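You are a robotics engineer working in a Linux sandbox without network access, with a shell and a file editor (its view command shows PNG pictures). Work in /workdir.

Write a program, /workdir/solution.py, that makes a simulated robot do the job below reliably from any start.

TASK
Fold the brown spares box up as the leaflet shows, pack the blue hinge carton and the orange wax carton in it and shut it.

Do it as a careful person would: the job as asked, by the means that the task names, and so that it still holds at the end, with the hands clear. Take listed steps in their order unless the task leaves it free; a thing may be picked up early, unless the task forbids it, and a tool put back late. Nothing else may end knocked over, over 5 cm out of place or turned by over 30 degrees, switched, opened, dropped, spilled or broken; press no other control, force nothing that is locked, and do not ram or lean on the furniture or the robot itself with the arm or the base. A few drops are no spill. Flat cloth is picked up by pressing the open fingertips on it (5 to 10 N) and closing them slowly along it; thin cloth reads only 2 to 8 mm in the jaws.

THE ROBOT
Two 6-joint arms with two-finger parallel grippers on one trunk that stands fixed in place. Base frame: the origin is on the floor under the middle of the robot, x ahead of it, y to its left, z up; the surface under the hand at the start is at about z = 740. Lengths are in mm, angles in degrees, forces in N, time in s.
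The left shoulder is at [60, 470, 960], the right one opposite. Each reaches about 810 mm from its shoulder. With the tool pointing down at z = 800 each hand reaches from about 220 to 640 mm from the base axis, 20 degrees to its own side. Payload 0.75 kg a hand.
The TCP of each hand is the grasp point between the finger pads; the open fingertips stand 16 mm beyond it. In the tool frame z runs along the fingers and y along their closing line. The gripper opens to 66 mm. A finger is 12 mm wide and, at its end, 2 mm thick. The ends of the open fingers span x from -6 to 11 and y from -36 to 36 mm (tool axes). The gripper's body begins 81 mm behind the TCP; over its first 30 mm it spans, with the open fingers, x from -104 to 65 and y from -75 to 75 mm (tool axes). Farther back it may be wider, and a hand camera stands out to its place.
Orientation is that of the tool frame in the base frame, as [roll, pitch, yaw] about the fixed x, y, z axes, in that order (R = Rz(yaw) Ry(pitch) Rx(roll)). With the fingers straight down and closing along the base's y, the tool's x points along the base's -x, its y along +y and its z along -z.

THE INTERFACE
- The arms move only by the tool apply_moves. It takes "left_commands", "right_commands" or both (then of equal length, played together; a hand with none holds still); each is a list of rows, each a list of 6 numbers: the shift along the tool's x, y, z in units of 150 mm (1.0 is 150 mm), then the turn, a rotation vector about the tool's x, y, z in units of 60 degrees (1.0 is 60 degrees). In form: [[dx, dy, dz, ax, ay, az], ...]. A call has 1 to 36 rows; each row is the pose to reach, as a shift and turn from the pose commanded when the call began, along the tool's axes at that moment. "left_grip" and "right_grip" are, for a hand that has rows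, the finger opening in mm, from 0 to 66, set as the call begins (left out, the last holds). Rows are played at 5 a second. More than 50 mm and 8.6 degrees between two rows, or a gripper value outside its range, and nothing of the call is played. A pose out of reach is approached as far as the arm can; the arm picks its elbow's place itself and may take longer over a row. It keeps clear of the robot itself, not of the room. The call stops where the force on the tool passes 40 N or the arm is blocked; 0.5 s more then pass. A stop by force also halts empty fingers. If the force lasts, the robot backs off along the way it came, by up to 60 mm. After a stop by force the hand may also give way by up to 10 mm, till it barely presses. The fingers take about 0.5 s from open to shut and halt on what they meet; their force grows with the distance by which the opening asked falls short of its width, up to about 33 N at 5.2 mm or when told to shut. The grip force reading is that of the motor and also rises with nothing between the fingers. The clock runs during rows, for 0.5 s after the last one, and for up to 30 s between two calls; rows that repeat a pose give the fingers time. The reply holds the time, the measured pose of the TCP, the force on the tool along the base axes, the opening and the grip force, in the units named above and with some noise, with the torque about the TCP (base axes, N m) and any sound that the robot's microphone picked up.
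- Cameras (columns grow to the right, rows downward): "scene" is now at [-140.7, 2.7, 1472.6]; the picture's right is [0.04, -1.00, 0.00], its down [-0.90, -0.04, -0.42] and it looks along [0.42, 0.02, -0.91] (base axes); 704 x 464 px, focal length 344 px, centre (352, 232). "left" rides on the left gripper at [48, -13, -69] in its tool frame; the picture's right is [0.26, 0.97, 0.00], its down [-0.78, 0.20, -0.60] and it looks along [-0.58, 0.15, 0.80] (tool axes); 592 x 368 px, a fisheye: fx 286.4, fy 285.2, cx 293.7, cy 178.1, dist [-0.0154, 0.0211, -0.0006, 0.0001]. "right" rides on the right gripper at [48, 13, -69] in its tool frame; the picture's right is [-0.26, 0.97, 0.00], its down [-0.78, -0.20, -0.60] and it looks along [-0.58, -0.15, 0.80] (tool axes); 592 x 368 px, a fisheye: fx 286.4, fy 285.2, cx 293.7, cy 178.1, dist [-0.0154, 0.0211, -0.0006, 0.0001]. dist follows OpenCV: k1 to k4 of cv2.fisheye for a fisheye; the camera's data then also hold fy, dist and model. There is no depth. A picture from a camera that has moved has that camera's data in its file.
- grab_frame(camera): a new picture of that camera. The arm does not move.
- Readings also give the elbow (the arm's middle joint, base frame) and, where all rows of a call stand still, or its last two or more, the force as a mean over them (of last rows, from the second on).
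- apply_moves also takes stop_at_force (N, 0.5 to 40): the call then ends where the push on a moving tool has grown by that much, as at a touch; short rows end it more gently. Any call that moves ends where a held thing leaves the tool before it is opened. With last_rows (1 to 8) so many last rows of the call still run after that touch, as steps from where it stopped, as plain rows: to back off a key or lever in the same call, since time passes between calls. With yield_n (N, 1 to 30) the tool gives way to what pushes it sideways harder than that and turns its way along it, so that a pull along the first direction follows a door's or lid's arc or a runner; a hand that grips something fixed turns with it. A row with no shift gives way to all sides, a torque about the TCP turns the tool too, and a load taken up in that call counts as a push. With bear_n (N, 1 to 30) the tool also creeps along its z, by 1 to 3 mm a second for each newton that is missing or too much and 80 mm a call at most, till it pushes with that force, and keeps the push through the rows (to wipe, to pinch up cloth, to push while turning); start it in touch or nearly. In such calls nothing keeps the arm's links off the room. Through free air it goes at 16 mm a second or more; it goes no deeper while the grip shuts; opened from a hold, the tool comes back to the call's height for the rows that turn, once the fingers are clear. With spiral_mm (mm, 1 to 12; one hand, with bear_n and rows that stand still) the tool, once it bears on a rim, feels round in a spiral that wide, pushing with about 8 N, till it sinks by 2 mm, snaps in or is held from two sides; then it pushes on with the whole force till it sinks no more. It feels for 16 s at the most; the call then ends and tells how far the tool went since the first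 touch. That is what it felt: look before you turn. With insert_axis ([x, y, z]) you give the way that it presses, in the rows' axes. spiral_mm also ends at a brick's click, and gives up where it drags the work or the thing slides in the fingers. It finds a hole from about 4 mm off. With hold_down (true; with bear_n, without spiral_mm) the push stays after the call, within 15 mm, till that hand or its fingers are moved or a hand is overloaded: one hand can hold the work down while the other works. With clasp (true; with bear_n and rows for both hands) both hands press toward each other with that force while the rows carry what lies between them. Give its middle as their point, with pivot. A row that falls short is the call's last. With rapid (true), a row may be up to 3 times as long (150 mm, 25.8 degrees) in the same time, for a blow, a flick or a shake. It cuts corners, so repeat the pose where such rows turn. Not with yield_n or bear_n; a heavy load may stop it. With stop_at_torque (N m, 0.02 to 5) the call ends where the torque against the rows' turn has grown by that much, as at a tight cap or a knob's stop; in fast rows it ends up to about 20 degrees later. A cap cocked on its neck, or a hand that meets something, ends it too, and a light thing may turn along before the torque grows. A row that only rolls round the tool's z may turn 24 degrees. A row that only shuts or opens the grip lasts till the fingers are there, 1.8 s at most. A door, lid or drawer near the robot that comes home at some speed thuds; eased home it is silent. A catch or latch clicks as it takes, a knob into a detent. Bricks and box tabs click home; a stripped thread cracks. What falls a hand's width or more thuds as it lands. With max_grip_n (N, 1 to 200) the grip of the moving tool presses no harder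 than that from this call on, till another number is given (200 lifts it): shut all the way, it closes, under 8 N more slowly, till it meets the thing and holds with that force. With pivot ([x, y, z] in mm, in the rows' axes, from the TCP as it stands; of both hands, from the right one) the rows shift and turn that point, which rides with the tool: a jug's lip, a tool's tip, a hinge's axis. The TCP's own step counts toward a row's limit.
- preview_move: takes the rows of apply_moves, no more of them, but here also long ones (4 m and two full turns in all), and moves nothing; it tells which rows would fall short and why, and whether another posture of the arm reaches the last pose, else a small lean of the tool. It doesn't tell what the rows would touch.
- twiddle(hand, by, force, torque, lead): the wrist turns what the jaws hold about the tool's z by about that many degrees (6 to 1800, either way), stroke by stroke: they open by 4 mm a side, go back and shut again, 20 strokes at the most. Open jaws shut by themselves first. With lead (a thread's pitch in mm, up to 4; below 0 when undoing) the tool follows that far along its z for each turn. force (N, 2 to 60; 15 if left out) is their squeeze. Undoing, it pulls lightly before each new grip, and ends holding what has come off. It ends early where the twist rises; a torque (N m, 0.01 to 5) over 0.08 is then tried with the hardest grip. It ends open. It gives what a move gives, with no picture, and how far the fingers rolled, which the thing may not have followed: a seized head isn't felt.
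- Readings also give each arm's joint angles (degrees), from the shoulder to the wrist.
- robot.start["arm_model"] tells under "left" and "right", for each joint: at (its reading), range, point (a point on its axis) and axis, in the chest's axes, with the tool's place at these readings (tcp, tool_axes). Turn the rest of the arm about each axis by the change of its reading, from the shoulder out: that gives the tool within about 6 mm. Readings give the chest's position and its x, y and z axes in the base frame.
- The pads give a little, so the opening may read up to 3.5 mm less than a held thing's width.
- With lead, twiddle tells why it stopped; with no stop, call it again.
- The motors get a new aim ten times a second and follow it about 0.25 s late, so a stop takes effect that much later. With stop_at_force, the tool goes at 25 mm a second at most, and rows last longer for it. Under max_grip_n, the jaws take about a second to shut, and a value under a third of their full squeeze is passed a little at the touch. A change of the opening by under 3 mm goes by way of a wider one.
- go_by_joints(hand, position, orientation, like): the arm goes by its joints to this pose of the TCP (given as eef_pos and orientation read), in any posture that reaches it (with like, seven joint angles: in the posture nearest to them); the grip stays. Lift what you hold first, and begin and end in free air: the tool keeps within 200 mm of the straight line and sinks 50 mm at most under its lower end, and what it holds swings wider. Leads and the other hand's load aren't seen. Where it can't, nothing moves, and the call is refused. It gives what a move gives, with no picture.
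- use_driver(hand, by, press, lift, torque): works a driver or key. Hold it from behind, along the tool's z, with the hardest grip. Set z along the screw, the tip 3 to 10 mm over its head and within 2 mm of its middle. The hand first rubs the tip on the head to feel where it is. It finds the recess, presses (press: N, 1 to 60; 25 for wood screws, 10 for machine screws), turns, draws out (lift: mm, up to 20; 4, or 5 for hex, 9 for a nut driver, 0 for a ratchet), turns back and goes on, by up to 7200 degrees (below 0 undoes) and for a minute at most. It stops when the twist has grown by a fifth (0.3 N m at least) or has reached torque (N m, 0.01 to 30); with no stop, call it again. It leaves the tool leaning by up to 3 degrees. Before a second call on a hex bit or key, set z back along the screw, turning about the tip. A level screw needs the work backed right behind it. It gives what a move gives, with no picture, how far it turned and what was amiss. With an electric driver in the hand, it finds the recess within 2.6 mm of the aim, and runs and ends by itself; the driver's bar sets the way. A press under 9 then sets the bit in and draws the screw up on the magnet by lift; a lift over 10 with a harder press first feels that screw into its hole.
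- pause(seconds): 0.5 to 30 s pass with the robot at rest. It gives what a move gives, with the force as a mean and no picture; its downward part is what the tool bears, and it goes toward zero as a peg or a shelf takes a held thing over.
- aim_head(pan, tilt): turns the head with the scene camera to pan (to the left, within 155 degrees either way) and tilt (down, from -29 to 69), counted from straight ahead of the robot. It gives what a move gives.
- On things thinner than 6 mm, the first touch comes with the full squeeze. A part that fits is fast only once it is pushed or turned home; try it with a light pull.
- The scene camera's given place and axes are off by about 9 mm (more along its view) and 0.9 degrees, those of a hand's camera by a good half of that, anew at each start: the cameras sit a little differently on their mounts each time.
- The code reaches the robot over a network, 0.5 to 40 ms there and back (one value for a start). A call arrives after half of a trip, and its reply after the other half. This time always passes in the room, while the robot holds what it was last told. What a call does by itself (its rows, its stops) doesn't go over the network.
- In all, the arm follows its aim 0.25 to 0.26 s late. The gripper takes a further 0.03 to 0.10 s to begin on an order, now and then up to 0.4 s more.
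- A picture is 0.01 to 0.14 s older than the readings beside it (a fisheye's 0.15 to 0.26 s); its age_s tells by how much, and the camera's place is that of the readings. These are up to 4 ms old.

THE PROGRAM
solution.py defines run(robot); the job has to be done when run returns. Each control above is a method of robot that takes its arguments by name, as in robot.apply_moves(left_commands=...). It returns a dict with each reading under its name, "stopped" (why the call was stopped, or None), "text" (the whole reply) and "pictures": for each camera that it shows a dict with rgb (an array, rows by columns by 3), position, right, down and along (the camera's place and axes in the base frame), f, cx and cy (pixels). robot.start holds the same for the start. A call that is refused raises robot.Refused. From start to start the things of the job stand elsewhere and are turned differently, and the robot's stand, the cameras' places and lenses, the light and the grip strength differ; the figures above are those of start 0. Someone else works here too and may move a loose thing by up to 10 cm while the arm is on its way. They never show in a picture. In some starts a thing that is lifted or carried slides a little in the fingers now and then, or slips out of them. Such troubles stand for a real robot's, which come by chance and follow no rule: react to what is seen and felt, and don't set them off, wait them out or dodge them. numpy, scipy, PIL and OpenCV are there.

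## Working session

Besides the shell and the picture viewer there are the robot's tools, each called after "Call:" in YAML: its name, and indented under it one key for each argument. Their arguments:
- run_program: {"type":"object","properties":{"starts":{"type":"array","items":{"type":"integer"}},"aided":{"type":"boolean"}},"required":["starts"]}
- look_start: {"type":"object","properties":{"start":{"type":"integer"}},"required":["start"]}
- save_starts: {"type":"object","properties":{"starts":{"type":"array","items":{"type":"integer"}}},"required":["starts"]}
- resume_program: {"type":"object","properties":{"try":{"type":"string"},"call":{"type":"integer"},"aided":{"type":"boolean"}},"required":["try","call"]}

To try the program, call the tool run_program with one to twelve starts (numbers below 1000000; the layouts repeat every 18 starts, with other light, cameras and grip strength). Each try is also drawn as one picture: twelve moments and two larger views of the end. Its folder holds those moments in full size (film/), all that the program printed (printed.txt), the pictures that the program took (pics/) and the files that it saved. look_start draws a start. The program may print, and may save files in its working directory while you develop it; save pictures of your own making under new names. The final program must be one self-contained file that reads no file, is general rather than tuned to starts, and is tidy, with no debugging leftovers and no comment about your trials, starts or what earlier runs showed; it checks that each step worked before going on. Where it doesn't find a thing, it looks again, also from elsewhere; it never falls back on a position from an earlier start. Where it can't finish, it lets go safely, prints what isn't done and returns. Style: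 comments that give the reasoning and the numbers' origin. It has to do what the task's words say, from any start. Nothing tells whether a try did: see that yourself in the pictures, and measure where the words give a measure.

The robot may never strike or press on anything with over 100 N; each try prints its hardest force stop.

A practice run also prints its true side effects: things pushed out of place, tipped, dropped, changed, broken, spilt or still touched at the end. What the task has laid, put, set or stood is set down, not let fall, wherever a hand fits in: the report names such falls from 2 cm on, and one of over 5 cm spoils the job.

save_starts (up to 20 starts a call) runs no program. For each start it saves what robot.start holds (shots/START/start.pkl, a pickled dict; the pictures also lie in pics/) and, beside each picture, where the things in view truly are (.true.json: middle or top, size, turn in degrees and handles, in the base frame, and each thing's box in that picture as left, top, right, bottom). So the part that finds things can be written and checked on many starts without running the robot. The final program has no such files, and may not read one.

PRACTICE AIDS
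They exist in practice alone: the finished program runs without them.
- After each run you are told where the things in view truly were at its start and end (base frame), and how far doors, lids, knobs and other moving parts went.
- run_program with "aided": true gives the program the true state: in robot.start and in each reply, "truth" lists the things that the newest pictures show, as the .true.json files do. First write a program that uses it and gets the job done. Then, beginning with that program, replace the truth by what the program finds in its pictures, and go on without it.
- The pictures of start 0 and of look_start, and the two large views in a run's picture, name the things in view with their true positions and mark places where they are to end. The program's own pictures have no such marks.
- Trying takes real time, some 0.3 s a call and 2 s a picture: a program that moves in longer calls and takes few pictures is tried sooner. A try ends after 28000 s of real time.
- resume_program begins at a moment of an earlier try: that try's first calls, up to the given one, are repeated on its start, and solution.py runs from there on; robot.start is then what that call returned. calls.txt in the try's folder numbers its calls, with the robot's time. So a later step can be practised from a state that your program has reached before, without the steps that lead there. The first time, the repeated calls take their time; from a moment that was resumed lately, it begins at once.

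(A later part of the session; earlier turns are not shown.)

Call:
run_program:
  starts: [43,47,48,49,50,51,53,54,55,56,60,61]

```text
start 43: the program ran to its end; ended at 1019 s after 536 calls; force stops 0; side effects: none; picture: runs/089_start43/film.png
truly, at the start (base frame, mm): brown spares box middle [357.0, 13.0, 741.0], turned -123.0 degrees; blue hinge carton middle [319.0, 422.0, 749.0], turned 35.0 degrees; brown spares box inside top [361.0, 11.0, 743.0], turned -123.0 degrees; orange wax carton middle [579.0, -344.0, 749.0], turned -177.0 degrees; brown spares box right back ear middle [364.0, -153.0, 741.0], turned to 0.0 degrees (shut 90.0, open 0.0); brown spares box left front ear middle [350.0, 179.0, 741.0], turned to -0.0 degrees (shut 90.0, open 0.0); brown spares box left outer wall middle [434.0, 130.0, 741.0], turned to 0.0 degrees (shut 90.0, open 0.0); brown spares box left wall top middle [453.0, 159.0, 741.0], turned to 0.0 degrees (shut 90.0, open 0.0); brown spares box right lid wing middle [455.0, -195.0, 741.0], turned to 0.0 degrees (shut 90.0, open 0.0); brown spares box left inner wall middle [472.0, 188.0, 741.0], turned to 0.0 degrees (shut 90.0, open 0.0); brown spares box right outer wall middle [281.0, -104.0, 741.0], turned to 0.0 degrees (shut 90.0, open 0.0); brown spares box right wall top middle [262.0, -133.0, 741.0], turned to 0.0 degrees (shut 90.0, open 0.0); brown spares box back wall middle [439.0, -41.0, 741.0], turned to -0.0 degrees (shut 90.0, open 0.0); brown spares box right inner wall middle [243.0, -162.0, 741.0], turned to 0.0 degrees (shut 90.0, open 0.0); brown spares box front wall middle [276.0, 66.0, 741.0], turned to 0.0 degrees (shut 90.0, open 0.0); brown spares box lid middle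 [520.0, -94.0, 741.0], turned to -0.0 degrees (shut 90.0, open 0.0)
truly, at the end (base frame, mm): brown spares box left wall top middle [372.0, 104.0, 805.0], turned to 90.3 degrees (shut 90.0, open 0.0); brown spares box right wall top middle [369.0, -107.0, 805.0], turned to 89.2 degrees (shut 90.0, open 0.0); brown spares box left outer wall middle [372.0, 107.0, 773.0], turned to 89.6 degrees (shut 90.0, open 0.0); brown spares box right outer wall middle [369.0, -110.0, 773.0], turned to 89.6 degrees (shut 90.0, open 0.0); brown spares box left lid wing middle [371.0, 96.0, 779.0], turned to 89.1 degrees (shut 90.0, open 0.0); brown spares box left inner wall middle [372.0, 100.0, 773.0], turned to 89.0 degrees (shut 90.0, open 0.0); brown spares box right inner wall middle [369.0, -103.0, 774.0], turned to 90.2 degrees (shut 90.0, open 0.0); brown spares box lid middle [371.0, -1.0, 802.0], turned to 90.8 degrees (shut 90.0, open 0.0); brown spares box front wall middle [304.0, 0.0, 773.0], turned to 89.1 degrees (shut 90.0, open 0.0)
truly, parts that move: brown spares box right back ear turns from 90 (shut) to 0 (open) degrees: 0 at the start, -77 to 146.6 on the way, 89.6 at the end; brown spares box left front ear turns from 90 (shut) to 0 (open) degrees: -0 at the start, -66.9 to 146.8 on the way, 89.6 at the end; brown spares box left outer wall turns from 90 (shut) to 0 (open) degrees: 0 at the start, -0.4 to 90.4 on the way, 89.6 at the end; brown spares box left wall top turns from 90 (shut) to 0 (open) degrees: 0 at the start, -1.1 to 98.1 on the way, 90.3 at the end; brown spares box right lid wing turns from 90 (shut) to 0 (open) degrees: 0 at the start, -16.4 to 162.1 on the way, 92.1 at the end; brown spares box left inner wall turns from 90 (shut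) to 0 (open) degrees: 0 at the start, 0 to 110 on the way, 89 at the end; brown spares box right outer wall turns from 90 (shut) to 0 (open) degrees: 0 at the start, -2 to 90.4 on the way, 89.6 at the end; brown spares box right wall top turns from 90 (shut) to 0 (open) degrees: 0 at the start, -0.7 to 91.6 on the way, 89.2 at the end
The box is folded up, packed and shut.

start 47: the program ran to its end; ended at 842 s after 504 calls; force stops 1, the hardest at 49 N; side effects: none; picture: runs/089_start47/film.png
truly, at the start (base frame, mm): brown spares box middle [358.0, 20.0, 741.0], turned -63.0 degrees; blue hinge carton middle [368.0, 291.0, 749.0], turned 166.0 degrees; brown spares box inside top [362.0, 22.0, 743.0], turned -63.0 degrees; orange wax carton middle [398.0, -280.0, 749.0], turned 38.0 degrees; brown spares box left outer wall middle [294.0, 144.0, 741.0], turned to 0.0 degrees (shut 90.0, open 0.0); brown spares box left wall top middle [278.0, 175.0, 741.0], turned to 0.0 degrees (shut 90.0, open 0.0); brown spares box left back ear middle [382.0, 184.0, 741.0], turned to 0.0 degrees (shut 90.0, open 0.0); brown spares box left inner wall middle [262.0, 206.0, 741.0], turned to 0.0 degrees (shut 90.0, open 0.0); brown spares box right front ear middle [334.0, -144.0, 741.0], turned to -0.0 degrees (shut 90.0, open 0.0); brown spares box left front ear middle [210.0, 95.0, 741.0], turned to -0.0 degrees (shut 90.0, open 0.0); brown spares box right outer wall middle [422.0, -104.0, 741.0], turned to 0.0 degrees (shut 90.0, open 0.0); brown spares box right wall top middle [438.0, -135.0, 741.0], turned to 0.0 degrees (shut 90.0, open 0.0); brown spares box back wall middle [445.0, 65.0, 741.0], turned to -0.0 degrees (shut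 90.0, open 0.0); brown spares box front wall middle [271.0, -25.0, 741.0], turned to 0.0 degrees (shut 90.0, open 0.0); brown spares box right inner wall middle [454.0, -166.0, 741.0], turned to 0.0 degrees (shut 90.0, open 0.0); brown spares box left lid wing middle [477.0, 217.0, 741.0], turned to 0.0 degrees (shut 90.0, open 0.0)
truly, at the end (base frame, mm): brown spares box middle [425.0, -5.0, 741.0], turned -91.0 degrees; blue hinge carton middle [430.0, 30.0, 752.0], turned 179.0 degrees; brown spares box inside top [429.0, -5.0, 743.0], turned -91.0 degrees; orange wax carton middle [248.0, -329.0, 749.0], turned 85.0 degrees; brown spares box right lid wing middle [499.0, -127.0, 871.0], turned to -2.4 degrees (shut 90.0, open 0.0); brown spares box left lid wing middle [502.0, 114.0, 871.0], turned to 0.6 degrees (shut 90.0, open 0.0); brown spares box right wall top middle [423.0, -110.0, 804.0], turned to 91.8 degrees (shut 90.0, open 0.0); brown spares box left wall top middle [428.0, 100.0, 805.0], turned to 89.7 degrees (shut 90.0, open 0.0); brown spares box right outer wall middle [423.0, -113.0, 773.0], turned to 89.6 degrees (shut 90.0, open 0.0); brown spares box left outer wall middle [428.0, 104.0, 773.0], turned to 89.5 degrees (shut 90.0, open 0.0); brown spares box right inner wall middle [423.0, -106.0, 773.0], turned to 87.5 degrees (shut 90.0, open 0.0); brown spares box left inner wall middle [427.0, 97.0, 774.0], turned to 89.6 degrees (shut 90.0, open 0.0); brown spares box right back ear middle [462.0, -111.0, 774.0], turned to 89.6 degrees (shut 90.0, open 0.0); brown spares box left back ear middle [466.0, 100.0, 774.0], turned to 89.6 degrees (shut 90.0, open 0.0); brown spares box tuck flap middle [506.0, -6.0, 962.0], turned to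 -0.0 degrees (shut 90.0, open 0.0); brown spares box lid middle [500.0, -6.0, 869.0], turned to 0.3 degrees (shut 90.0, open 0.0)
truly, parts that move: brown spares box left outer wall turns from 90 (shut) to 0 (open) degrees: 0 at the start, -2.7 to 90.4 on the way, 89.5 at the end; brown spares box left wall top turns from 90 (shut) to 0 (open) degrees: 0 at the start, -0.9 to 98.4 on the way, 89.7 at the end; brown spares box left back ear turns from 90 (shut) to 0 (open) degrees: 0 at the start, -69.6 to 146.4 on the way, 89.6 at the end; brown spares box left inner wall turns from 90 (shut) to 0 (open) degrees: 0 at the start, 0 to 109.9 on the way, 89.6 at the end; brown spares box right front ear turns from 90 (shut) to 0 (open) degrees: -0 at the start, -61.2 to 147.4 on the way, 89.6 at the end; brown spares box left front ear turns from 90 (shut) to 0 (open) degrees: -0 at the start, -61.2 to 147.9 on the way, 89.6 at the end; brown spares box right outer wall turns from 90 (shut) to 0 (open) degrees: 0 at the start, -2.3 to 90.4 on the way, 89.6 at the end; brown spares box right wall top turns from 90 (shut) to 0 (open) degrees: 0 at the start, -0.9 to 98.9 on the way, 91.8 at the end
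Trying to pack the orange wax carton: stopped in row 6 (right hand): the force on the tool passed its limit at 49 N (the readings are from after the stop); the commanded pose is now the measured one
Trying to pack the orange wax carton: the carton cannot be reached
Trying to pack the orange wax carton: the carton cannot be reached
Trying to pack the orange wax carton: the carton cannot be reached
Trying to pack the orange wax carton: the carton cannot be reached
Not done: pack the orange wax carton; fold the tuck flap; fold the right wing; fold the left wing; shut the lid

start 48: the program ran to its end; ended at 1023 s after 544 calls; force stops 0; side effects: none; picture: runs/089_start48/film.png
truly, at the start (base frame, mm): brown spares box middle [341.0, 122.0, 741.0], turned -89.0 degrees; blue hinge carton middle [498.0, 336.0, 749.0], turned 79.0 degrees; brown spares box inside top [345.0, 122.0, 743.0], turned -89.0 degrees; orange wax carton middle [380.0, -221.0, 749.0], turned -162.0 degrees; brown spares box left inner wall middle [336.0, 331.0, 741.0], turned to 0.0 degrees (shut 90.0, open 0.0); brown spares box right inner wall middle [346.0, -87.0, 741.0], turned to 0.0 degrees (shut 90.0, open 0.0); brown spares box right wall top middle [345.0, -53.0, 741.0], turned to 0.0 degrees (shut 90.0, open 0.0); brown spares box left wall top middle [337.0, 297.0, 741.0], turned to 0.0 degrees (shut 90.0, open 0.0); brown spares box right front ear middle [247.0, -15.0, 741.0], turned to -0.0 degrees (shut 90.0, open 0.0); brown spares box right outer wall middle [344.0, -18.0, 741.0], turned to 0.0 degrees (shut 90.0, open 0.0); brown spares box left outer wall middle [338.0, 262.0, 741.0], turned to 0.0 degrees (shut 90.0, open 0.0); brown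 spares box left back ear middle [434.0, 259.0, 741.0], turned to 0.0 degrees (shut 90.0, open 0.0); brown spares box left front ear middle [241.0, 255.0, 741.0], turned to -0.0 degrees (shut 90.0, open 0.0); brown spares box right back ear middle [441.0, -10.0, 741.0], turned to 0.0 degrees (shut 90.0, open 0.0); brown spares box left lid wing middle [534.0, 247.0, 741.0], turned to 0.0 degrees (shut 90.0, open 0.0); brown spares box front wall middle [243.0, 120.0, 741.0], turned to 0.0 degrees (shut 90.0, open 0.0)
truly, at the end (base frame, mm): brown spares box left wall top middle [379.0, 116.0, 804.0], turned to 94.1 degrees (shut 90.0, open 0.0); brown spares box right wall top middle [389.0, -94.0, 804.0], turned to 90.7 degrees (shut 90.0, open 0.0); brown spares box left outer wall middle [379.0, 119.0, 773.0], turned to 89.6 degrees (shut 90.0, open 0.0); brown spares box left lid wing middle [379.0, 108.0, 779.0], turned to 89.0 degrees (shut 90.0, open 0.0); brown spares box left inner wall middle [380.0, 112.0, 773.0], turned to 85.2 degrees (shut 90.0, open 0.0); brown spares box right outer wall middle [389.0, -98.0, 773.0], turned to 89.6 degrees (shut 90.0, open 0.0); brown spares box right inner wall middle [389.0, -91.0, 773.0], turned to 88.7 degrees (shut 90.0, open 0.0); brown spares box lid middle [384.0, 11.0, 802.0], turned to 90.9 degrees (shut 90.0, open 0.0); brown spares box front wall middle [317.0, 8.0, 773.0], turned to 89.1 degrees (shut 90.0, open 0.0); brown spares box back wall middle [450.0, 14.0, 773.0], turned to 91.2 degrees (shut 90.0, open 0.0)
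truly, parts that move: brown spares box left inner wall turns from 90 (shut) to 0 (open) degrees: 0 at the start, 0 to 109.6 on the way, 85.2 at the end; brown spares box right inner wall turns from 90 (shut) to 0 (open) degrees: 0 at the start, 0 to 110.2 on the way, 88.7 at the end; brown spares box right wall top turns from 90 (shut) to 0 (open) degrees: 0 at the start, -0.8 to 99 on the way, 90.7 at the end; brown spares box left wall top turns from 90 (shut) to 0 (open) degrees: 0 at the start, -0.8 to 98.9 on the way, 94.1 at the end; brown spares box right front ear turns from 90 (shut) to 0 (open) degrees: -0 at the start, -61.8 to 146.5 on the way, 89.6 at the end; brown spares box right outer wall turns from 90 (shut) to 0 (open) degrees: 0 at the start, -2.1 to 90.4 on the way, 89.6 at the end; brown spares box left outer wall turns from 90 (shut) to 0 (open) degrees: 0 at the start, -0.5 to 90.4 on the way, 89.6 at the end; brown spares box left back ear turns from 90 (shut) to 0 (open) degrees: 0 at the start, -78.1 to 145.1 on the way, 89.6 at the end
The box is folded up, packed and shut.

start 49: the program ran to its end; ended at 1092 s after 585 calls; force stops 0; side effects: none; picture: runs/089_start49/film.png
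truly, at the start (base frame, mm): brown spares box middle [324.0, 65.0, 741.0], turned -71.0 degrees; blue hinge carton middle [284.0, 465.0, 749.0], turned 26.0 degrees; brown spares box inside top [328.0, 67.0, 743.0], turned -71.0 degrees; orange wax carton middle [300.0, -294.0, 749.0], turned -122.0 degrees; brown spares box left back ear middle [372.0, 224.0, 741.0], turned to 0.0 degrees (shut 90.0, open 0.0); brown spares box left wall top middle [268.0, 231.0, 741.0], turned to 0.0 degrees (shut 90.0, open 0.0); brown spares box left outer wall middle [279.0, 198.0, 741.0], turned to 0.0 degrees (shut 90.0, open 0.0); brown spares box left inner wall middle [256.0, 263.0, 741.0], turned to 0.0 degrees (shut 90.0, open 0.0); brown spares box left lid wing middle [471.0, 243.0, 741.0], turned to 0.0 degrees (shut 90.0, open 0.0); brown spares box right front ear middle [277.0, -94.0, 741.0], turned to -0.0 degrees (shut 90.0, open 0.0); brown spares box back wall middle [417.0, 97.0, 741.0], turned to -0.0 degrees (shut 90.0, open 0.0); brown spares box left front ear middle [189.0, 161.0, 741.0], turned to -0.0 degrees (shut 90.0, open 0.0); brown spares box right outer wall middle [370.0, -67.0, 741.0], turned to 0.0 degrees (shut 90.0, open 0.0); brown spares box front wall middle [232.0, 34.0, 741.0], turned to 0.0 degrees (shut 90.0, open 0.0); brown spares box right wall top middle [381.0, -100.0, 741.0], turned to 0.0 degrees (shut 90.0, open 0.0); brown spares box lid middle [508.0, 129.0, 741.0], turned to -0.0 degrees (shut 90.0, open 0.0)
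truly, at the end (base frame, mm): brown spares box right wall top middle [375.0, -110.0, 805.0], turned to 89.6 degrees (shut 90.0, open 0.0); brown spares box left wall top middle [375.0, 101.0, 804.0], turned to 91.7 degrees (shut 90.0, open 0.0); brown spares box right outer wall middle [375.0, -113.0, 773.0], turned to 89.6 degrees (shut 90.0, open 0.0); brown spares box left outer wall middle [375.0, 104.0, 773.0], turned to 89.6 degrees (shut 90.0, open 0.0); brown spares box right inner wall middle [375.0, -106.0, 774.0], turned to 89.8 degrees (shut 90.0, open 0.0); brown spares box left inner wall middle [375.0, 97.0, 773.0], turned to 87.6 degrees (shut 90.0, open 0.0); brown spares box left lid wing middle [374.0, 91.0, 779.0], turned to 94.4 degrees (shut 90.0, open 0.0); brown spares box lid middle [375.0, -4.0, 802.0], turned to 90.9 degrees (shut 90.0, open 0.0); brown spares box front wall middle [308.0, -4.0, 773.0], turned to 89.1 degrees (shut 90.0, open 0.0)
truly, parts that move: brown spares box left back ear turns from 90 (shut) to 0 (open) degrees: 0 at the start, -76.5 to 143 on the way, 89.6 at the end; brown spares box left wall top turns from 90 (shut) to 0 (open) degrees: 0 at the start, -1 to 91.9 on the way, 91.7 at the end; brown spares box left outer wall turns from 90 (shut) to 0 (open) degrees: 0 at the start, -1 to 90.4 on the way, 89.6 at the end; brown spares box left inner wall turns from 90 (shut) to 0 (open) degrees: 0 at the start, 0 to 109.6 on the way, 87.6 at the end; brown spares box left lid wing turns from 90 (shut) to 0 (open) degrees: 0 at the start, 0 to 166.4 on the way, 94.4 at the end; brown spares box right front ear turns from 90 (shut) to 0 (open) degrees: -0 at the start, -67.5 to 145.8 on the way, 89.6 at the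 end; brown spares box back wall turns from 90 (shut) to 0 (open) degrees: -0 at the start, -0.2 to 161.7 on the way, 91.2 at the end; brown spares box left front ear turns from 90 (shut) to 0 (open) degrees: -0 at the start, -67.5 to 146.8 on the way, 89.6 at the end
Trying to raise the right wall: the finger slipped off the right inner panel
The box is folded up, packed and shut.

start 50: the program ran to its end; ended at 1038 s after 542 calls; force stops 0; side effects: none; picture: runs/089_start50/film.png
truly, at the start (base frame, mm): brown spares box middle [295.0, 38.0, 741.0], turned -115.0 degrees; blue hinge carton middle [473.0, 330.0, 749.0], turned 97.0 degrees; brown spares box inside top [299.0, 36.0, 743.0], turned -115.0 degrees; orange wax carton middle [275.0, -303.0, 749.0], turned -147.0 degrees; brown spares box right back ear middle [326.0, -125.0, 741.0], turned to 0.0 degrees (shut 90.0, open 0.0); brown spares box left wall top middle [368.0, 196.0, 741.0], turned to 0.0 degrees (shut 90.0, open 0.0); brown spares box left inner wall middle [383.0, 227.0, 741.0], turned to 0.0 degrees (shut 90.0, open 0.0); brown spares box right outer wall middle [236.0, -89.0, 741.0], turned to 0.0 degrees (shut 90.0, open 0.0); brown spares box left outer wall middle [354.0, 165.0, 741.0], turned to 0.0 degrees (shut 90.0, open 0.0); brown spares box right wall top middle [222.0, -121.0, 741.0], turned to 0.0 degrees (shut 90.0, open 0.0); brown spares box right lid wing middle [422.0, -154.0, 741.0], turned to 0.0 degrees (shut 90.0, open 0.0); brown spares box right inner wall middle [207.0, -152.0, 741.0], turned to 0.0 degrees (shut 90.0, open 0.0); brown spares box left front ear middle [264.0, 201.0, 741.0], turned to -0.0 degrees (shut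 90.0, open 0.0); brown spares box back wall middle [384.0, -4.0, 741.0], turned to -0.0 degrees (shut 90.0, open 0.0); brown spares box left back ear middle [439.0, 119.0, 741.0], turned to 0.0 degrees (shut 90.0, open 0.0); brown spares box lid middle [472.0, -44.0, 741.0], turned to -0.0 degrees (shut 90.0, open 0.0)
truly, at the end (base frame, mm): brown spares box left wall top middle [377.0, 103.0, 804.0], turned to 94.0 degrees (shut 90.0, open 0.0); brown spares box right wall top middle [373.0, -107.0, 804.0], turned to 92.1 degrees (shut 90.0, open 0.0); brown spares box left outer wall middle [377.0, 107.0, 773.0], turned to 89.6 degrees (shut 90.0, open 0.0); brown spares box left lid wing middle [376.0, 95.0, 779.0], turned to 89.0 degrees (shut 90.0, open 0.0); brown spares box right outer wall middle [373.0, -110.0, 773.0], turned to 89.6 degrees (shut 90.0, open 0.0); brown spares box left inner wall middle [377.0, 99.0, 773.0], turned to 85.3 degrees (shut 90.0, open 0.0); brown spares box right inner wall middle [373.0, -103.0, 773.0], turned to 87.3 degrees (shut 90.0, open 0.0); brown spares box right lid wing middle [373.0, -98.0, 779.0], turned to 92.6 degrees (shut 90.0, open 0.0); brown spares box lid middle [375.0, -2.0, 802.0], turned to 90.8 degrees (shut 90.0, open 0.0); brown spares box front wall middle [308.0, -1.0, 773.0], turned to 89.1 degrees (shut 90.0, open 0.0)
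truly, parts that move: brown spares box right back ear turns from 90 (shut) to 0 (open) degrees: 0 at the start, -69.9 to 144 on the way, 89.6 at the end; brown spares box left wall top turns from 90 (shut) to 0 (open) degrees: 0 at the start, -1 to 97.4 on the way, 94 at the end; brown spares box left inner wall turns from 90 (shut) to 0 (open) degrees: 0 at the start, 0 to 109.9 on the way, 85.3 at the end; brown spares box right outer wall turns from 90 (shut) to 0 (open) degrees: 0 at the start, -4 to 90.4 on the way, 89.6 at the end; brown spares box left outer wall turns from 90 (shut) to 0 (open) degrees: 0 at the start, -3 to 90.4 on the way, 89.6 at the end; brown spares box right wall top turns from 90 (shut) to 0 (open) degrees: 0 at the start, -0.9 to 93.9 on the way, 92.1 at the end; brown spares box right lid wing turns from 90 (shut) to 0 (open) degrees: 0 at the start, -18.1 to 163.9 on the way, 92.6 at the end; brown spares box right inner wall turns from 90 (shut) to 0 (open) degrees: 0 at the start, 0 to 111.2 on the way, 87.3 at the end
The box is folded up, packed and shut.

start 51: the program ran to its end; ended at 1029 s after 532 calls; force stops 0; side effects: none; picture: runs/089_start51/film.png
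truly, at the start (base frame, mm): brown spares box middle [292.0, 29.0, 741.0], turned -96.0 degrees; blue hinge carton middle [303.0, 360.0, 749.0], turned -152.0 degrees; brown spares box inside top [296.0, 29.0, 743.0], turned -96.0 degrees; orange wax carton middle [298.0, -305.0, 749.0], turned -57.0 degrees; brown spares box left outer wall middle [308.0, 168.0, 741.0], turned to 0.0 degrees (shut 90.0, open 0.0); brown spares box left wall top middle [312.0, 203.0, 741.0], turned to 0.0 degrees (shut 90.0, open 0.0); brown spares box left inner wall middle [315.0, 237.0, 741.0], turned to 0.0 degrees (shut 90.0, open 0.0); brown spares box left back ear middle [403.0, 152.0, 741.0], turned to 0.0 degrees (shut 90.0, open 0.0); brown spares box left front ear middle [211.0, 174.0, 741.0], turned to -0.0 degrees (shut 90.0, open 0.0); brown spares box right outer wall middle [277.0, -110.0, 741.0], turned to 0.0 degrees (shut 90.0, open 0.0); brown spares box right wall top middle [273.0, -145.0, 741.0], turned to 0.0 degrees (shut 90.0, open 0.0); brown spares box right front ear middle [181.0, -94.0, 741.0], turned to -0.0 degrees (shut 90.0, open 0.0); brown spares box right inner wall middle [269.0, -179.0, 741.0], turned to 0.0 degrees (shut 90.0, open 0.0); brown spares box right back ear middle [373.0, -115.0, 741.0], turned to 0.0 degrees (shut 90.0, open 0.0); brown spares box back wall middle [390.0, 18.0, 741.0], turned to -0.0 degrees (shut 90.0, open 0.0); brown spares box front wall middle [195.0, 40.0, 741.0], turned to 0.0 degrees (shut 90.0, open 0.0)
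truly, at the end (base frame, mm): brown spares box right wall top middle [375.0, -107.0, 805.0], turned to 90.1 degrees (shut 90.0, open 0.0); brown spares box left wall top middle [381.0, 104.0, 804.0], turned to 93.9 degrees (shut 90.0, open 0.0); brown spares box right outer wall middle [375.0, -110.0, 773.0], turned to 89.6 degrees (shut 90.0, open 0.0); brown spares box left outer wall middle [381.0, 107.0, 773.0], turned to 89.6 degrees (shut 90.0, open 0.0); brown spares box right inner wall middle [376.0, -103.0, 773.0], turned to 89.2 degrees (shut 90.0, open 0.0); brown spares box left inner wall middle [381.0, 100.0, 773.0], turned to 85.5 degrees (shut 90.0, open 0.0); brown spares box left lid wing middle [380.0, 94.0, 779.0], turned to 94.0 degrees (shut 90.0, open 0.0); brown spares box lid middle [378.0, -1.0, 802.0], turned to 90.8 degrees (shut 90.0, open 0.0); brown spares box front wall middle [311.0, 0.0, 773.0], turned to 89.1 degrees (shut 90.0, open 0.0)
truly, parts that move: brown spares box left outer wall turns from 90 (shut) to 0 (open) degrees: 0 at the start, -0.4 to 90.4 on the way, 89.6 at the end; brown spares box left wall top turns from 90 (shut) to 0 (open) degrees: 0 at the start, -0.9 to 94.9 on the way, 93.9 at the end; brown spares box left inner wall turns from 90 (shut) to 0 (open) degrees: 0 at the start, 0 to 109.2 on the way, 85.5 at the end; brown spares box left back ear turns from 90 (shut) to 0 (open) degrees: 0 at the start, -43.8 to 145.7 on the way, 89.6 at the end; brown spares box left front ear turns from 90 (shut) to 0 (open) degrees: -0 at the start, -61.7 to 148.7 on the way, 89.6 at the end; brown spares box right outer wall turns from 90 (shut) to 0 (open) degrees: 0 at the start, -2 to 90.4 on the way, 89.6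 at the end; brown spares box right wall top turns from 90 (shut) to 0 (open) degrees: 0 at the start, -0.8 to 98.2 on the way, 90.1 at the end; brown spares box right front ear turns from 90 (shut) to 0 (open) degrees: -0 at the start, -61.7 to 146.5 on the way, 89.6 at the end
The box is folded up, packed and shut.

start 53: the program ran to its end; ended at 1019 s after 531 calls; force stops 0; side effects: none; picture: runs/089_start53/film.png
truly, at the start (base frame, mm): brown spares box middle [322.0, -34.0, 741.0], turned -116.0 degrees; blue hinge carton middle [385.0, 331.0, 749.0], turned -161.0 degrees; brown spares box inside top [326.0, -36.0, 743.0], turned -116.0 degrees; orange wax carton middle [401.0, -324.0, 749.0], turned -158.0 degrees; brown spares box right back ear middle [351.0, -197.0, 741.0], turned to 0.0 degrees (shut 90.0, open 0.0); brown spares box right outer wall middle [261.0, -160.0, 741.0], turned to 0.0 degrees (shut 90.0, open 0.0); brown spares box right wall top middle [246.0, -191.0, 741.0], turned to 0.0 degrees (shut 90.0, open 0.0); brown spares box back wall middle [411.0, -77.0, 741.0], turned to -0.0 degrees (shut 90.0, open 0.0); brown spares box right inner wall middle [231.0, -222.0, 741.0], turned to 0.0 degrees (shut 90.0, open 0.0); brown spares box left front ear middle [294.0, 130.0, 741.0], turned to -0.0 degrees (shut 90.0, open 0.0); brown spares box right lid wing middle [446.0, -228.0, 741.0], turned to 0.0 degrees (shut 90.0, open 0.0); brown spares box front wall middle [234.0, 9.0, 741.0], turned to 0.0 degrees (shut 90.0, open 0.0); brown spares box right front ear middle [177.0, -113.0, 741.0], turned to -0.0 degrees (shut 90.0, open 0.0); brown spares box left outer wall middle [383.0, 92.0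, 741.0], turned to 0.0 degrees (shut 90.0, open 0.0); brown spares box lid middle [497.0, -119.0, 741.0], turned to -0.0 degrees (shut 90.0, open 0.0); brown spares box left wall top middle [399.0, 124.0, 741.0], turned to 0.0 degrees (shut 90.0, open 0.0)
truly, at the end (base frame, mm): brown spares box left wall top middle [375.0, 111.0, 804.0], turned to 91.9 degrees (shut 90.0, open 0.0); brown spares box right wall top middle [378.0, -100.0, 804.0], turned to 92.5 degrees (shut 90.0, open 0.0); brown spares box left outer wall middle [375.0, 114.0, 773.0], turned to 89.6 degrees (shut 90.0, open 0.0); brown spares box left lid wing middle [375.0, 103.0, 779.0], turned to 89.0 degrees (shut 90.0, open 0.0); brown spares box left inner wall middle [375.0, 107.0, 773.0], turned to 87.4 degrees (shut 90.0, open 0.0); brown spares box right outer wall middle [378.0, -103.0, 773.0], turned to 89.6 degrees (shut 90.0, open 0.0); brown spares box right lid wing middle [378.0, -92.0, 779.0], turned to 89.0 degrees (shut 90.0, open 0.0); brown spares box right inner wall middle [378.0, -96.0, 773.0], turned to 86.8 degrees (shut 90.0, open 0.0); brown spares box lid middle [377.0, 6.0, 802.0], turned to 90.8 degrees (shut 90.0, open 0.0); brown spares box front wall middle [310.0, 5.0, 773.0], turned to 89.1 degrees (shut 90.0, open 0.0); spares box leaflet middle [749.0, -130.0, 873.0], turned -106.0 degrees
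truly, parts that move: brown spares box right back ear turns from 90 (shut) to 0 (open) degrees: 0 at the start, -77.6 to 145.5 on the way, 89.6 at the end; brown spares box right outer wall turns from 90 (shut) to 0 (open) degrees: 0 at the start, -2.1 to 90.4 on the way, 89.6 at the end; brown spares box right wall top turns from 90 (shut) to 0 (open) degrees: 0 at the start, -0.8 to 93.6 on the way, 92.5 at the end; brown spares box back wall turns from 90 (shut) to 0 (open) degrees: -0 at the start, -0.3 to 162 on the way, 91.2 at the end; brown spares box right inner wall turns from 90 (shut) to 0 (open) degrees: 0 at the start, 0 to 109 on the way, 86.8 at the end; brown spares box left front ear turns from 90 (shut) to 0 (open) degrees: -0 at the start, -52.3 to 149 on the way, 89.6 at the end; brown spares box right lid wing turns from 90 (shut) to 0 (open) degrees: 0 at the start, -16.1 to 164.8 on the way, 89 at the end; brown spares box front wall turns from 90 (shut) to 0 (open) degrees: 0 at the start, -1.6 to 153.1 on the way, 89.1 at the end
The box is folded up, packed and shut.

start 54: the program ran to its end; ended at 1035 s after 543 calls; force stops 1, the hardest at 43 N; side effects: none; picture: runs/089_start54/film.png
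truly, at the start (base frame, mm): brown spares box middle [314.0, 32.0, 741.0], turned -121.0 degrees; blue hinge carton middle [344.0, 340.0, 749.0], turned -114.0 degrees; brown spares box inside top [318.0, 30.0, 743.0], turned -121.0 degrees; orange wax carton middle [314.0, -330.0, 749.0], turned 132.0 degrees; brown spares box left front ear middle [300.0, 197.0, 741.0], turned to -0.0 degrees (shut 90.0, open 0.0); brown spares box left outer wall middle [386.0, 152.0, 741.0], turned to 0.0 degrees (shut 90.0, open 0.0); brown spares box left wall top middle [404.0, 182.0, 741.0], turned to 0.0 degrees (shut 90.0, open 0.0); brown spares box front wall middle [230.0, 82.0, 741.0], turned to 0.0 degrees (shut 90.0, open 0.0); brown spares box right outer wall middle [242.0, -88.0, 741.0], turned to 0.0 degrees (shut 90.0, open 0.0); brown spares box left inner wall middle [422.0, 211.0, 741.0], turned to 0.0 degrees (shut 90.0, open 0.0); brown spares box right back ear middle [328.0, -134.0, 741.0], turned to 0.0 degrees (shut 90.0, open 0.0); brown spares box right wall top middle [224.0, -118.0, 741.0], turned to 0.0 degrees (shut 90.0, open 0.0); brown spares box right inner wall middle [207.0, -148.0, 741.0], turned to 0.0 degrees (shut 90.0, open 0.0); brown spares box right front ear middle [162.0, -34.0, 741.0], turned to -0.0 degrees (shut 90.0, open 0.0); brown spares box left back ear middle [466.0, 97.0, 741.0], turned to 0.0 degrees (shut 90.0, open 0.0); brown spares box back wall middle [398.0, -19.0, 741.0], turned to -0.0 degrees (shut 90.0, open 0.0)
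truly, at the end (base frame, mm): brown spares box right wall top middle [364.0, -99.0, 804.0], turned to 90.5 degrees (shut 90.0, open 0.0); brown spares box left wall top middle [373.0, 111.0, 805.0], turned to 89.1 degrees (shut 90.0, open 0.0); brown spares box right outer wall middle [364.0, -102.0, 773.0], turned to 89.6 degrees (shut 90.0, open 0.0); brown spares box left outer wall middle [373.0, 115.0, 773.0], turned to 89.6 degrees (shut 90.0, open 0.0); brown spares box right lid wing middle [364.0, -91.0, 779.0], turned to 89.1 degrees (shut 90.0, open 0.0); brown spares box right inner wall middle [365.0, -95.0, 773.0], turned to 88.8 degrees (shut 90.0, open 0.0); brown spares box left lid wing middle [372.0, 103.0, 779.0], turned to 89.1 degrees (shut 90.0, open 0.0); brown spares box left inner wall middle [372.0, 107.0, 774.0], turned to 90.2 degrees (shut 90.0, open 0.0); brown spares box lid middle [369.0, 6.0, 802.0], turned to 90.8 degrees (shut 90.0, open 0.0); brown spares box front wall middle [302.0, 9.0, 773.0], turned to 89.1 degrees (shut 90.0, open 0.0)
truly, parts that move: brown spares box left front ear turns from 90 (shut) to 0 (open) degrees: -0 at the start, -63.9 to 147.1 on the way, 89.6 at the end; brown spares box left outer wall turns from 90 (shut) to 0 (open) degrees: 0 at the start, -0.2 to 90.4 on the way, 89.6 at the end; brown spares box left wall top turns from 90 (shut) to 0 (open) degrees: 0 at the start, -0.7 to 98.5 on the way, 89.1 at the end; brown spares box front wall turns from 90 (shut) to 0 (open) degrees: 0 at the start, -0.8 to 156.6 on the way, 89.1 at the end; brown spares box right outer wall turns from 90 (shut) to 0 (open) degrees: 0 at the start, -1.9 to 90.4 on the way, 89.6 at the end; brown spares box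 left inner wall turns from 90 (shut) to 0 (open) degrees: 0 at the start, 0 to 110.2 on the way, 90.2 at the end; brown spares box right back ear turns from 90 (shut) to 0 (open) degrees: 0 at the start, -77.3 to 146.7 on the way, 89.6 at the end; brown spares box right wall top turns from 90 (shut) to 0 (open) degrees: 0 at the start, -0.6 to 98.3 on the way, 90.5 at the end
The box is folded up, packed and shut.

start 55: the program ran to its end; ended at 1058 s after 572 calls; force stops 0; side effects: none; picture: runs/089_start55/film.png
truly, at the start (base frame, mm): brown spares box middle [342.0, 55.0, 741.0], turned -52.0 degrees; blue hinge carton middle [361.0, 361.0, 749.0], turned -173.0 degrees; brown spares box inside top [345.0, 58.0, 743.0], turned -52.0 degrees; orange wax carton middle [458.0, -244.0, 749.0], turned -54.0 degrees; brown spares box right front ear middle [348.0, -111.0, 741.0], turned to -0.0 degrees (shut 90.0, open 0.0); brown spares box right outer wall middle [428.0, -55.0, 741.0], turned to 0.0 degrees (shut 90.0, open 0.0); brown spares box right wall top middle [449.0, -83.0, 741.0], turned to 0.0 degrees (shut 90.0, open 0.0); brown spares box front wall middle [265.0, -5.0, 741.0], turned to 0.0 degrees (shut 90.0, open 0.0); brown spares box right inner wall middle [470.0, -110.0, 741.0], turned to 0.0 degrees (shut 90.0, open 0.0); brown spares box left back ear middle [335.0, 221.0, 741.0], turned to 0.0 degrees (shut 90.0, open 0.0); brown spares box right back ear middle [501.0, 8.0, 741.0], turned to 0.0 degrees (shut 90.0, open 0.0); brown spares box left lid wing middle [422.0, 271.0, 741.0], turned to 0.0 degrees (shut 90.0, open 0.0); brown spares box back wall middle [419.0, 115.0, 741.0], turned to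 -0.0 degrees (shut 90.0, open 0.0); brown spares box left outer wall middle [256.0, 165.0, 741.0], turned to 0.0 degrees (shut 90.0, open 0.0); brown spares box lid middle [495.0, 175.0, 741.0], turned to -0.0 degrees (shut 90.0, open 0.0); brown spares box left wall top middle [234.0, 193.0, 741.0], turned to 0.0 degrees (shut 90.0, open 0.0)
truly, at the end (base frame, mm): brown spares box left wall top middle [379.0, 108.0, 804.0], turned to 91.0 degrees (shut 90.0, open 0.0); brown spares box right wall top middle [381.0, -102.0, 804.0], turned to 91.3 degrees (shut 90.0, open 0.0); brown spares box left outer wall middle [379.0, 111.0, 773.0], turned to 89.6 degrees (shut 90.0, open 0.0); brown spares box right outer wall middle [381.0, -106.0, 773.0], turned to 89.6 degrees (shut 90.0, open 0.0); brown spares box left lid wing middle [379.0, 100.0, 779.0], turned to 89.1 degrees (shut 90.0, open 0.0); brown spares box left inner wall middle [379.0, 104.0, 773.0], turned to 88.3 degrees (shut 90.0, open 0.0); brown spares box right inner wall middle [381.0, -99.0, 773.0], turned to 88.1 degrees (shut 90.0, open 0.0); brown spares box lid middle [381.0, 3.0, 802.0], turned to 90.9 degrees (shut 90.0, open 0.0); brown spares box front wall middle [313.0, 2.0, 773.0], turned to 89.1 degrees (shut 90.0, open 0.0)
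truly, parts that move: brown spares box right front ear turns from 90 (shut) to 0 (open) degrees: -0 at the start, -60 to 147.4 on the way, 89.6 at the end; brown spares box right outer wall turns from 90 (shut) to 0 (open) degrees: 0 at the start, -2.1 to 90.4 on the way, 89.6 at the end; brown spares box right wall top turns from 90 (shut) to 0 (open) degrees: 0 at the start, -0.7 to 99 on the way, 91.3 at the end; brown spares box front wall turns from 90 (shut) to 0 (open) degrees: 0 at the start, -0.7 to 155.4 on the way, 89.1 at the end; brown spares box right inner wall turns from 90 (shut) to 0 (open) degrees: 0 at the start, 0 to 110 on the way, 88.1 at the end; brown spares box left back ear turns from 90 (shut) to 0 (open) degrees: 0 at the start, -72.2 to 145 on the way, 89.6 at the end; brown spares box right back ear turns from 90 (shut) to 0 (open) degrees: 0 at the start, -72.2 to 143.3 on the way, 89.6 at the end; brown spares box left lid wing turns from 90 (shut) to 0 (open) degrees: 0 at the start, 0 to 162.6 on the way, 89.1 at the end
Trying to move the cartons aside: the blue hinge carton is not in the jaws
The box is folded up, packed and shut.

start 56: the program ran to its end; ended at 1006 s after 523 calls; force stops 0; side effects: none; picture: runs/089_start56/film.png
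truly, at the start (base frame, mm): brown spares box middle [301.0, -116.0, 741.0], turned -73.0 degrees; blue hinge carton middle [240.0, 282.0, 749.0], turned -167.0 degrees; brown spares box inside top [305.0, -115.0, 743.0], turned -73.0 degrees; orange wax carton middle [247.0, -415.0, 749.0], turned 42.0 degrees; brown spares box right inner wall middle [363.0, -316.0, 741.0], turned to 0.0 degrees (shut 90.0, open 0.0); brown spares box right wall top middle [353.0, -283.0, 741.0], turned to 0.0 degrees (shut 90.0, open 0.0); brown spares box right outer wall middle [342.0, -250.0, 741.0], turned to 0.0 degrees (shut 90.0, open 0.0); brown spares box right front ear middle [248.0, -273.0, 741.0], turned to -0.0 degrees (shut 90.0, open 0.0); brown spares box left back ear middle [354.0, 41.0, 741.0], turned to 0.0 degrees (shut 90.0, open 0.0); brown spares box left lid wing middle [453.0, 57.0, 741.0], turned to 0.0 degrees (shut 90.0, open 0.0); brown spares box left outer wall middle [260.0, 18.0, 741.0], turned to 0.0 degrees (shut 90.0, open 0.0); brown spares box left wall top middle [249.0, 51.0, 741.0], turned to 0.0 degrees (shut 90.0, open 0.0); brown spares box right back ear middle [433.0, -216.0, 741.0], turned to 0.0 degrees (shut 90.0, open 0.0); brown spares box left inner wall middle [239.0, 84.0, 741.0], turned to 0.0 degrees (shut 90.0, open 0.0); brown spares box back wall middle [395.0, -87.0, 741.0], turned to -0.0 degrees (shut 90.0, open 0.0); brown spares box lid middle [487.0, -59.0, 741.0], turned to -0.0 degrees (shut 90.0, open 0.0)
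truly, at the end (base frame, mm): brown spares box left wall top middle [382.0, 107.0, 804.0], turned to 91.5 degrees (shut 90.0, open 0.0); brown spares box right wall top middle [386.0, -104.0, 804.0], turned to 91.7 degrees (shut 90.0, open 0.0); brown spares box left outer wall middle [382.0, 110.0, 773.0], turned to 89.6 degrees (shut 90.0, open 0.0); brown spares box left lid wing middle [382.0, 99.0, 779.0], turned to 89.0 degrees (shut 90.0, open 0.0); brown spares box left inner wall middle [382.0, 103.0, 773.0], turned to 87.8 degrees (shut 90.0, open 0.0); brown spares box right outer wall middle [386.0, -107.0, 773.0], turned to 89.6 degrees (shut 90.0, open 0.0); brown spares box right inner wall middle [386.0, -100.0, 773.0], turned to 87.6 degrees (shut 90.0, open 0.0); brown spares box lid middle [384.0, 2.0, 802.0], turned to 90.8 degrees (shut 90.0, open 0.0); brown spares box front wall middle [317.0, 0.0, 773.0], turned to 89.1 degrees (shut 90.0, open 0.0)
truly, parts that move: brown spares box right inner wall turns from 90 (shut) to 0 (open) degrees: 0 at the start, 0 to 109.2 on the way, 87.6 at the end; brown spares box right wall top turns from 90 (shut) to 0 (open) degrees: 0 at the start, -0.8 to 98.7 on the way, 91.7 at the end; brown spares box right outer wall turns from 90 (shut) to 0 (open) degrees: 0 at the start, -2.8 to 90.4 on the way, 89.6 at the end; brown spares box right front ear turns from 90 (shut) to 0 (open) degrees: -0 at the start, -61.9 to 147.7 on the way, 89.6 at the end; brown spares box left back ear turns from 90 (shut) to 0 (open) degrees: 0 at the start, -66.6 to 146.4 on the way, 89.6 at the end; brown spares box left lid wing turns from 90 (shut) to 0 (open) degrees: 0 at the start, 0 to 162.8 on the way, 89 at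 the end; brown spares box left outer wall turns from 90 (shut) to 0 (open) degrees: 0 at the start, -4.3 to 90.4 on the way, 89.6 at the end; brown spares box left wall top turns from 90 (shut) to 0 (open) degrees: 0 at the start, -0.9 to 96.6 on the way, 91.5 at the end
The box is folded up, packed and shut.

start 60: the program ran to its end; ended at 1054 s after 550 calls; force stops 0; side effects: none; picture: runs/089_start60/film.png
truly, at the start (base frame, mm): brown spares box middle [348.0, 142.0, 741.0], turned -58.0 degrees; blue hinge carton middle [398.0, 430.0, 749.0], turned 151.0 degrees; brown spares box inside top [351.0, 144.0, 743.0], turned -58.0 degrees; orange wax carton middle [399.0, -249.0, 749.0], turned 51.0 degrees; brown spares box left back ear middle [358.0, 308.0, 741.0], turned to 0.0 degrees (shut 90.0, open 0.0); brown spares box left lid wing middle [449.0, 349.0, 741.0], turned to 0.0 degrees (shut 90.0, open 0.0); brown spares box left wall top middle [254.0, 290.0, 741.0], turned to 0.0 degrees (shut 90.0, open 0.0); brown spares box left outer wall middle [273.0, 260.0, 741.0], turned to 0.0 degrees (shut 90.0, open 0.0); brown spares box left inner wall middle [236.0, 319.0, 741.0], turned to 0.0 degrees (shut 90.0, open 0.0); brown spares box back wall middle [431.0, 195.0, 741.0], turned to -0.0 degrees (shut 90.0, open 0.0); brown spares box lid middle [512.0, 246.0, 741.0], turned to -0.0 degrees (shut 90.0, open 0.0); brown spares box left front ear middle [194.0, 204.0, 741.0], turned to -0.0 degrees (shut 90.0, open 0.0); brown spares box right front ear middle [338.0, -24.0, 741.0], turned to -0.0 degrees (shut 90.0, open 0.0); brown spares box tuck flap middle [591.0, 296.0, 741.0], turned to -0.0 degrees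 (shut 90.0, open 0.0); brown spares box front wall middle [265.0, 90.0, 741.0], turned to 0.0 degrees (shut 90.0, open 0.0); brown spares box right outer wall middle [423.0, 24.0, 741.0], turned to 0.0 degrees (shut 90.0, open 0.0)
truly, at the end (base frame, mm): brown spares box left wall top middle [376.0, 105.0, 804.0], turned to 94.6 degrees (shut 90.0, open 0.0); brown spares box right wall top middle [373.0, -106.0, 804.0], turned to 91.9 degrees (shut 90.0, open 0.0); brown spares box left outer wall middle [376.0, 108.0, 773.0], turned to 89.6 degrees (shut 90.0, open 0.0); brown spares box right outer wall middle [373.0, -109.0, 773.0], turned to 89.6 degrees (shut 90.0, open 0.0); brown spares box left lid wing middle [375.0, 96.0, 779.0], turned to 91.1 degrees (shut 90.0, open 0.0); brown spares box left inner wall middle [376.0, 101.0, 773.0], turned to 84.7 degrees (shut 90.0, open 0.0); brown spares box right lid wing middle [372.0, -98.0, 779.0], turned to 89.4 degrees (shut 90.0, open 0.0); brown spares box right inner wall middle [373.0, -102.0, 773.0], turned to 87.5 degrees (shut 90.0, open 0.0); brown spares box lid middle [375.0, -1.0, 802.0], turned to 90.8 degrees (shut 90.0, open 0.0); brown spares box front wall middle [307.0, 0.0, 773.0], turned to 89.1 degrees (shut 90.0, open 0.0)
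truly, parts that move: brown spares box left back ear turns from 90 (shut) to 0 (open) degrees: 0 at the start, -77.5 to 144.4 on the way, 89.6 at the end; brown spares box left lid wing turns from 90 (shut) to 0 (open) degrees: 0 at the start, 0 to 158.6 on the way, 91.1 at the end; brown spares box left wall top turns from 90 (shut) to 0 (open) degrees: 0 at the start, -1.2 to 99 on the way, 94.6 at the end; brown spares box left outer wall turns from 90 (shut) to 0 (open) degrees: 0 at the start, -0.6 to 90.4 on the way, 89.6 at the end; brown spares box left inner wall turns from 90 (shut) to 0 (open) degrees: 0 at the start, 0 to 109.9 on the way, 84.7 at the end; brown spares box back wall turns from 90 (shut) to 0 (open) degrees: -0 at the start, -0.6 to 162 on the way, 91.2 at the end; brown spares box lid turns from 90 (shut) to 0 (open) degrees: -0 at the start, -13.5 to 90.8 on the way, 90.8 at the end; brown spares box left front ear turns from 90 (shut) to 0 (open) degrees: -0 at the start, -58.5 to 146.1 on the way, 89.6 at the end
The box is folded up, packed and shut.

start 61: the program ran to its end; ended at 1080 s after 586 calls; force stops 2, the hardest at 40 N; side effects: none; picture: runs/089_start61/film.png
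truly, at the start (base frame, mm): brown spares box middle [357.0, 13.0, 741.0], turned -123.0 degrees; blue hinge carton middle [319.0, 422.0, 749.0], turned 35.0 degrees; brown spares box inside top [361.0, 11.0, 743.0], turned -123.0 degrees; orange wax carton middle [579.0, -344.0, 749.0], turned -176.0 degrees; brown spares box right back ear middle [364.0, -153.0, 741.0], turned to 0.0 degrees (shut 90.0, open 0.0); brown spares box right lid wing middle [455.0, -195.0, 741.0], turned to 0.0 degrees (shut 90.0, open 0.0); brown spares box left front ear middle [350.0, 179.0, 741.0], turned to -0.0 degrees (shut 90.0, open 0.0); brown spares box right outer wall middle [281.0, -104.0, 741.0], turned to 0.0 degrees (shut 90.0, open 0.0); brown spares box right wall top middle [262.0, -133.0, 741.0], turned to 0.0 degrees (shut 90.0, open 0.0); brown spares box front wall middle [276.0, 67.0, 741.0], turned to 0.0 degrees (shut 90.0, open 0.0); brown spares box right inner wall middle [243.0, -162.0, 741.0], turned to 0.0 degrees (shut 90.0, open 0.0); brown spares box left outer wall middle [434.0, 130.0, 741.0], turned to 0.0 degrees (shut 90.0, open 0.0); brown spares box back wall middle [439.0, -41.0, 741.0], turned to -0.0 degrees (shut 90.0, open 0.0); brown spares box left wall top middle [453.0, 159.0, 741.0], turned to 0.0 degrees (shut 90.0, open 0.0); brown spares box lid middle [520.0, -93.0, 741.0], turned to -0.0 degrees (shut 90.0, open 0.0); brown spares box left inner wall middle [472.0, 188.0, 741.0], turned to 0.0 degrees (shut 90.0, open 0.0)
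truly, at the end (base frame, mm): brown spares box left wall top middle [374.0, 102.0, 804.0], turned to 93.8 degrees (shut 90.0, open 0.0); brown spares box right wall top middle [368.0, -108.0, 805.0], turned to 88.5 degrees (shut 90.0, open 0.0); brown spares box left outer wall middle [374.0, 105.0, 773.0], turned to 89.6 degrees (shut 90.0, open 0.0); brown spares box right outer wall middle [368.0, -112.0, 773.0], turned to 89.6 degrees (shut 90.0, open 0.0); brown spares box left lid wing middle [373.0, 94.0, 779.0], turned to 89.0 degrees (shut 90.0, open 0.0); brown spares box left inner wall middle [374.0, 98.0, 773.0], turned to 85.5 degrees (shut 90.0, open 0.0); brown spares box right inner wall middle [369.0, -104.0, 774.0], turned to 90.9 degrees (shut 90.0, open 0.0); brown spares box lid middle [371.0, -3.0, 802.0], turned to 90.8 degrees (shut 90.0, open 0.0); brown spares box front wall middle [304.0, -1.0, 773.0], turned to 89.1 degrees (shut 90.0, open 0.0)
truly, parts that move: brown spares box right back ear turns from 90 (shut) to 0 (open) degrees: 0 at the start, -73.1 to 144.4 on the way, 89.6 at the end; brown spares box right lid wing turns from 90 (shut) to 0 (open) degrees: 0 at the start, -15.9 to 158.8 on the way, 89.1 at the end; brown spares box left front ear turns from 90 (shut) to 0 (open) degrees: -0 at the start, -56.7 to 146.8 on the way, 89.6 at the end; brown spares box right outer wall turns from 90 (shut) to 0 (open) degrees: 0 at the start, -3 to 90.4 on the way, 89.6 at the end; brown spares box right wall top turns from 90 (shut) to 0 (open) degrees: 0 at the start, -0.7 to 98 on the way, 88.5 at the end; brown spares box front wall turns from 90 (shut) to 0 (open) degrees: 0 at the start, -1.1 to 154.4 on the way, 89.1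 at the end; brown spares box right inner wall turns from 90 (shut) to 0 (open) degrees: 0 at the start, 0 to 111 on the way, 90.9 at the end; brown spares box left outer wall turns from 90 (shut) to 0 (open) degrees: 0 at the start, -0.3 to 90.4 on the way, 89.6 at the end
Trying to start the front wall: the front fold stands at only 2 degrees
Trying to fold up the front wall: the front fold stands at only 15 degrees
The box is folded up, packed and shut.
```

```bash
cd /workdir && ls && wc -l src/*.py solution.py && ls runs | tail -15
```

```text
calib.pkl
ct.py
cv.py
dv.py
ev.py
harness.py
inj.py
kin.py
lg.py
lk.sh
mem.py
mk.py
mock.py
model.py
mont.py
old
pics
replay.py
rp.py
runs
shots
solution.py
src
start0
t.py
t2.py
t3.py
t4.py
t5.py
t6.py
unused.py
v
   171 src/a_geom.py
   129 src/b_box.py
   334 src/c_vision.py
   213 src/d_motion.py
   903 src/e_job.py
     8 src/z_run.py
  1758 solution.py
  3516 total
088_start45
088_start46
088_start52
089_start43
089_start47
089_start48
089_start49
089_start50
089_start51
089_start53
089_start54
089_start55
089_start56
089_start60
089_start61
```

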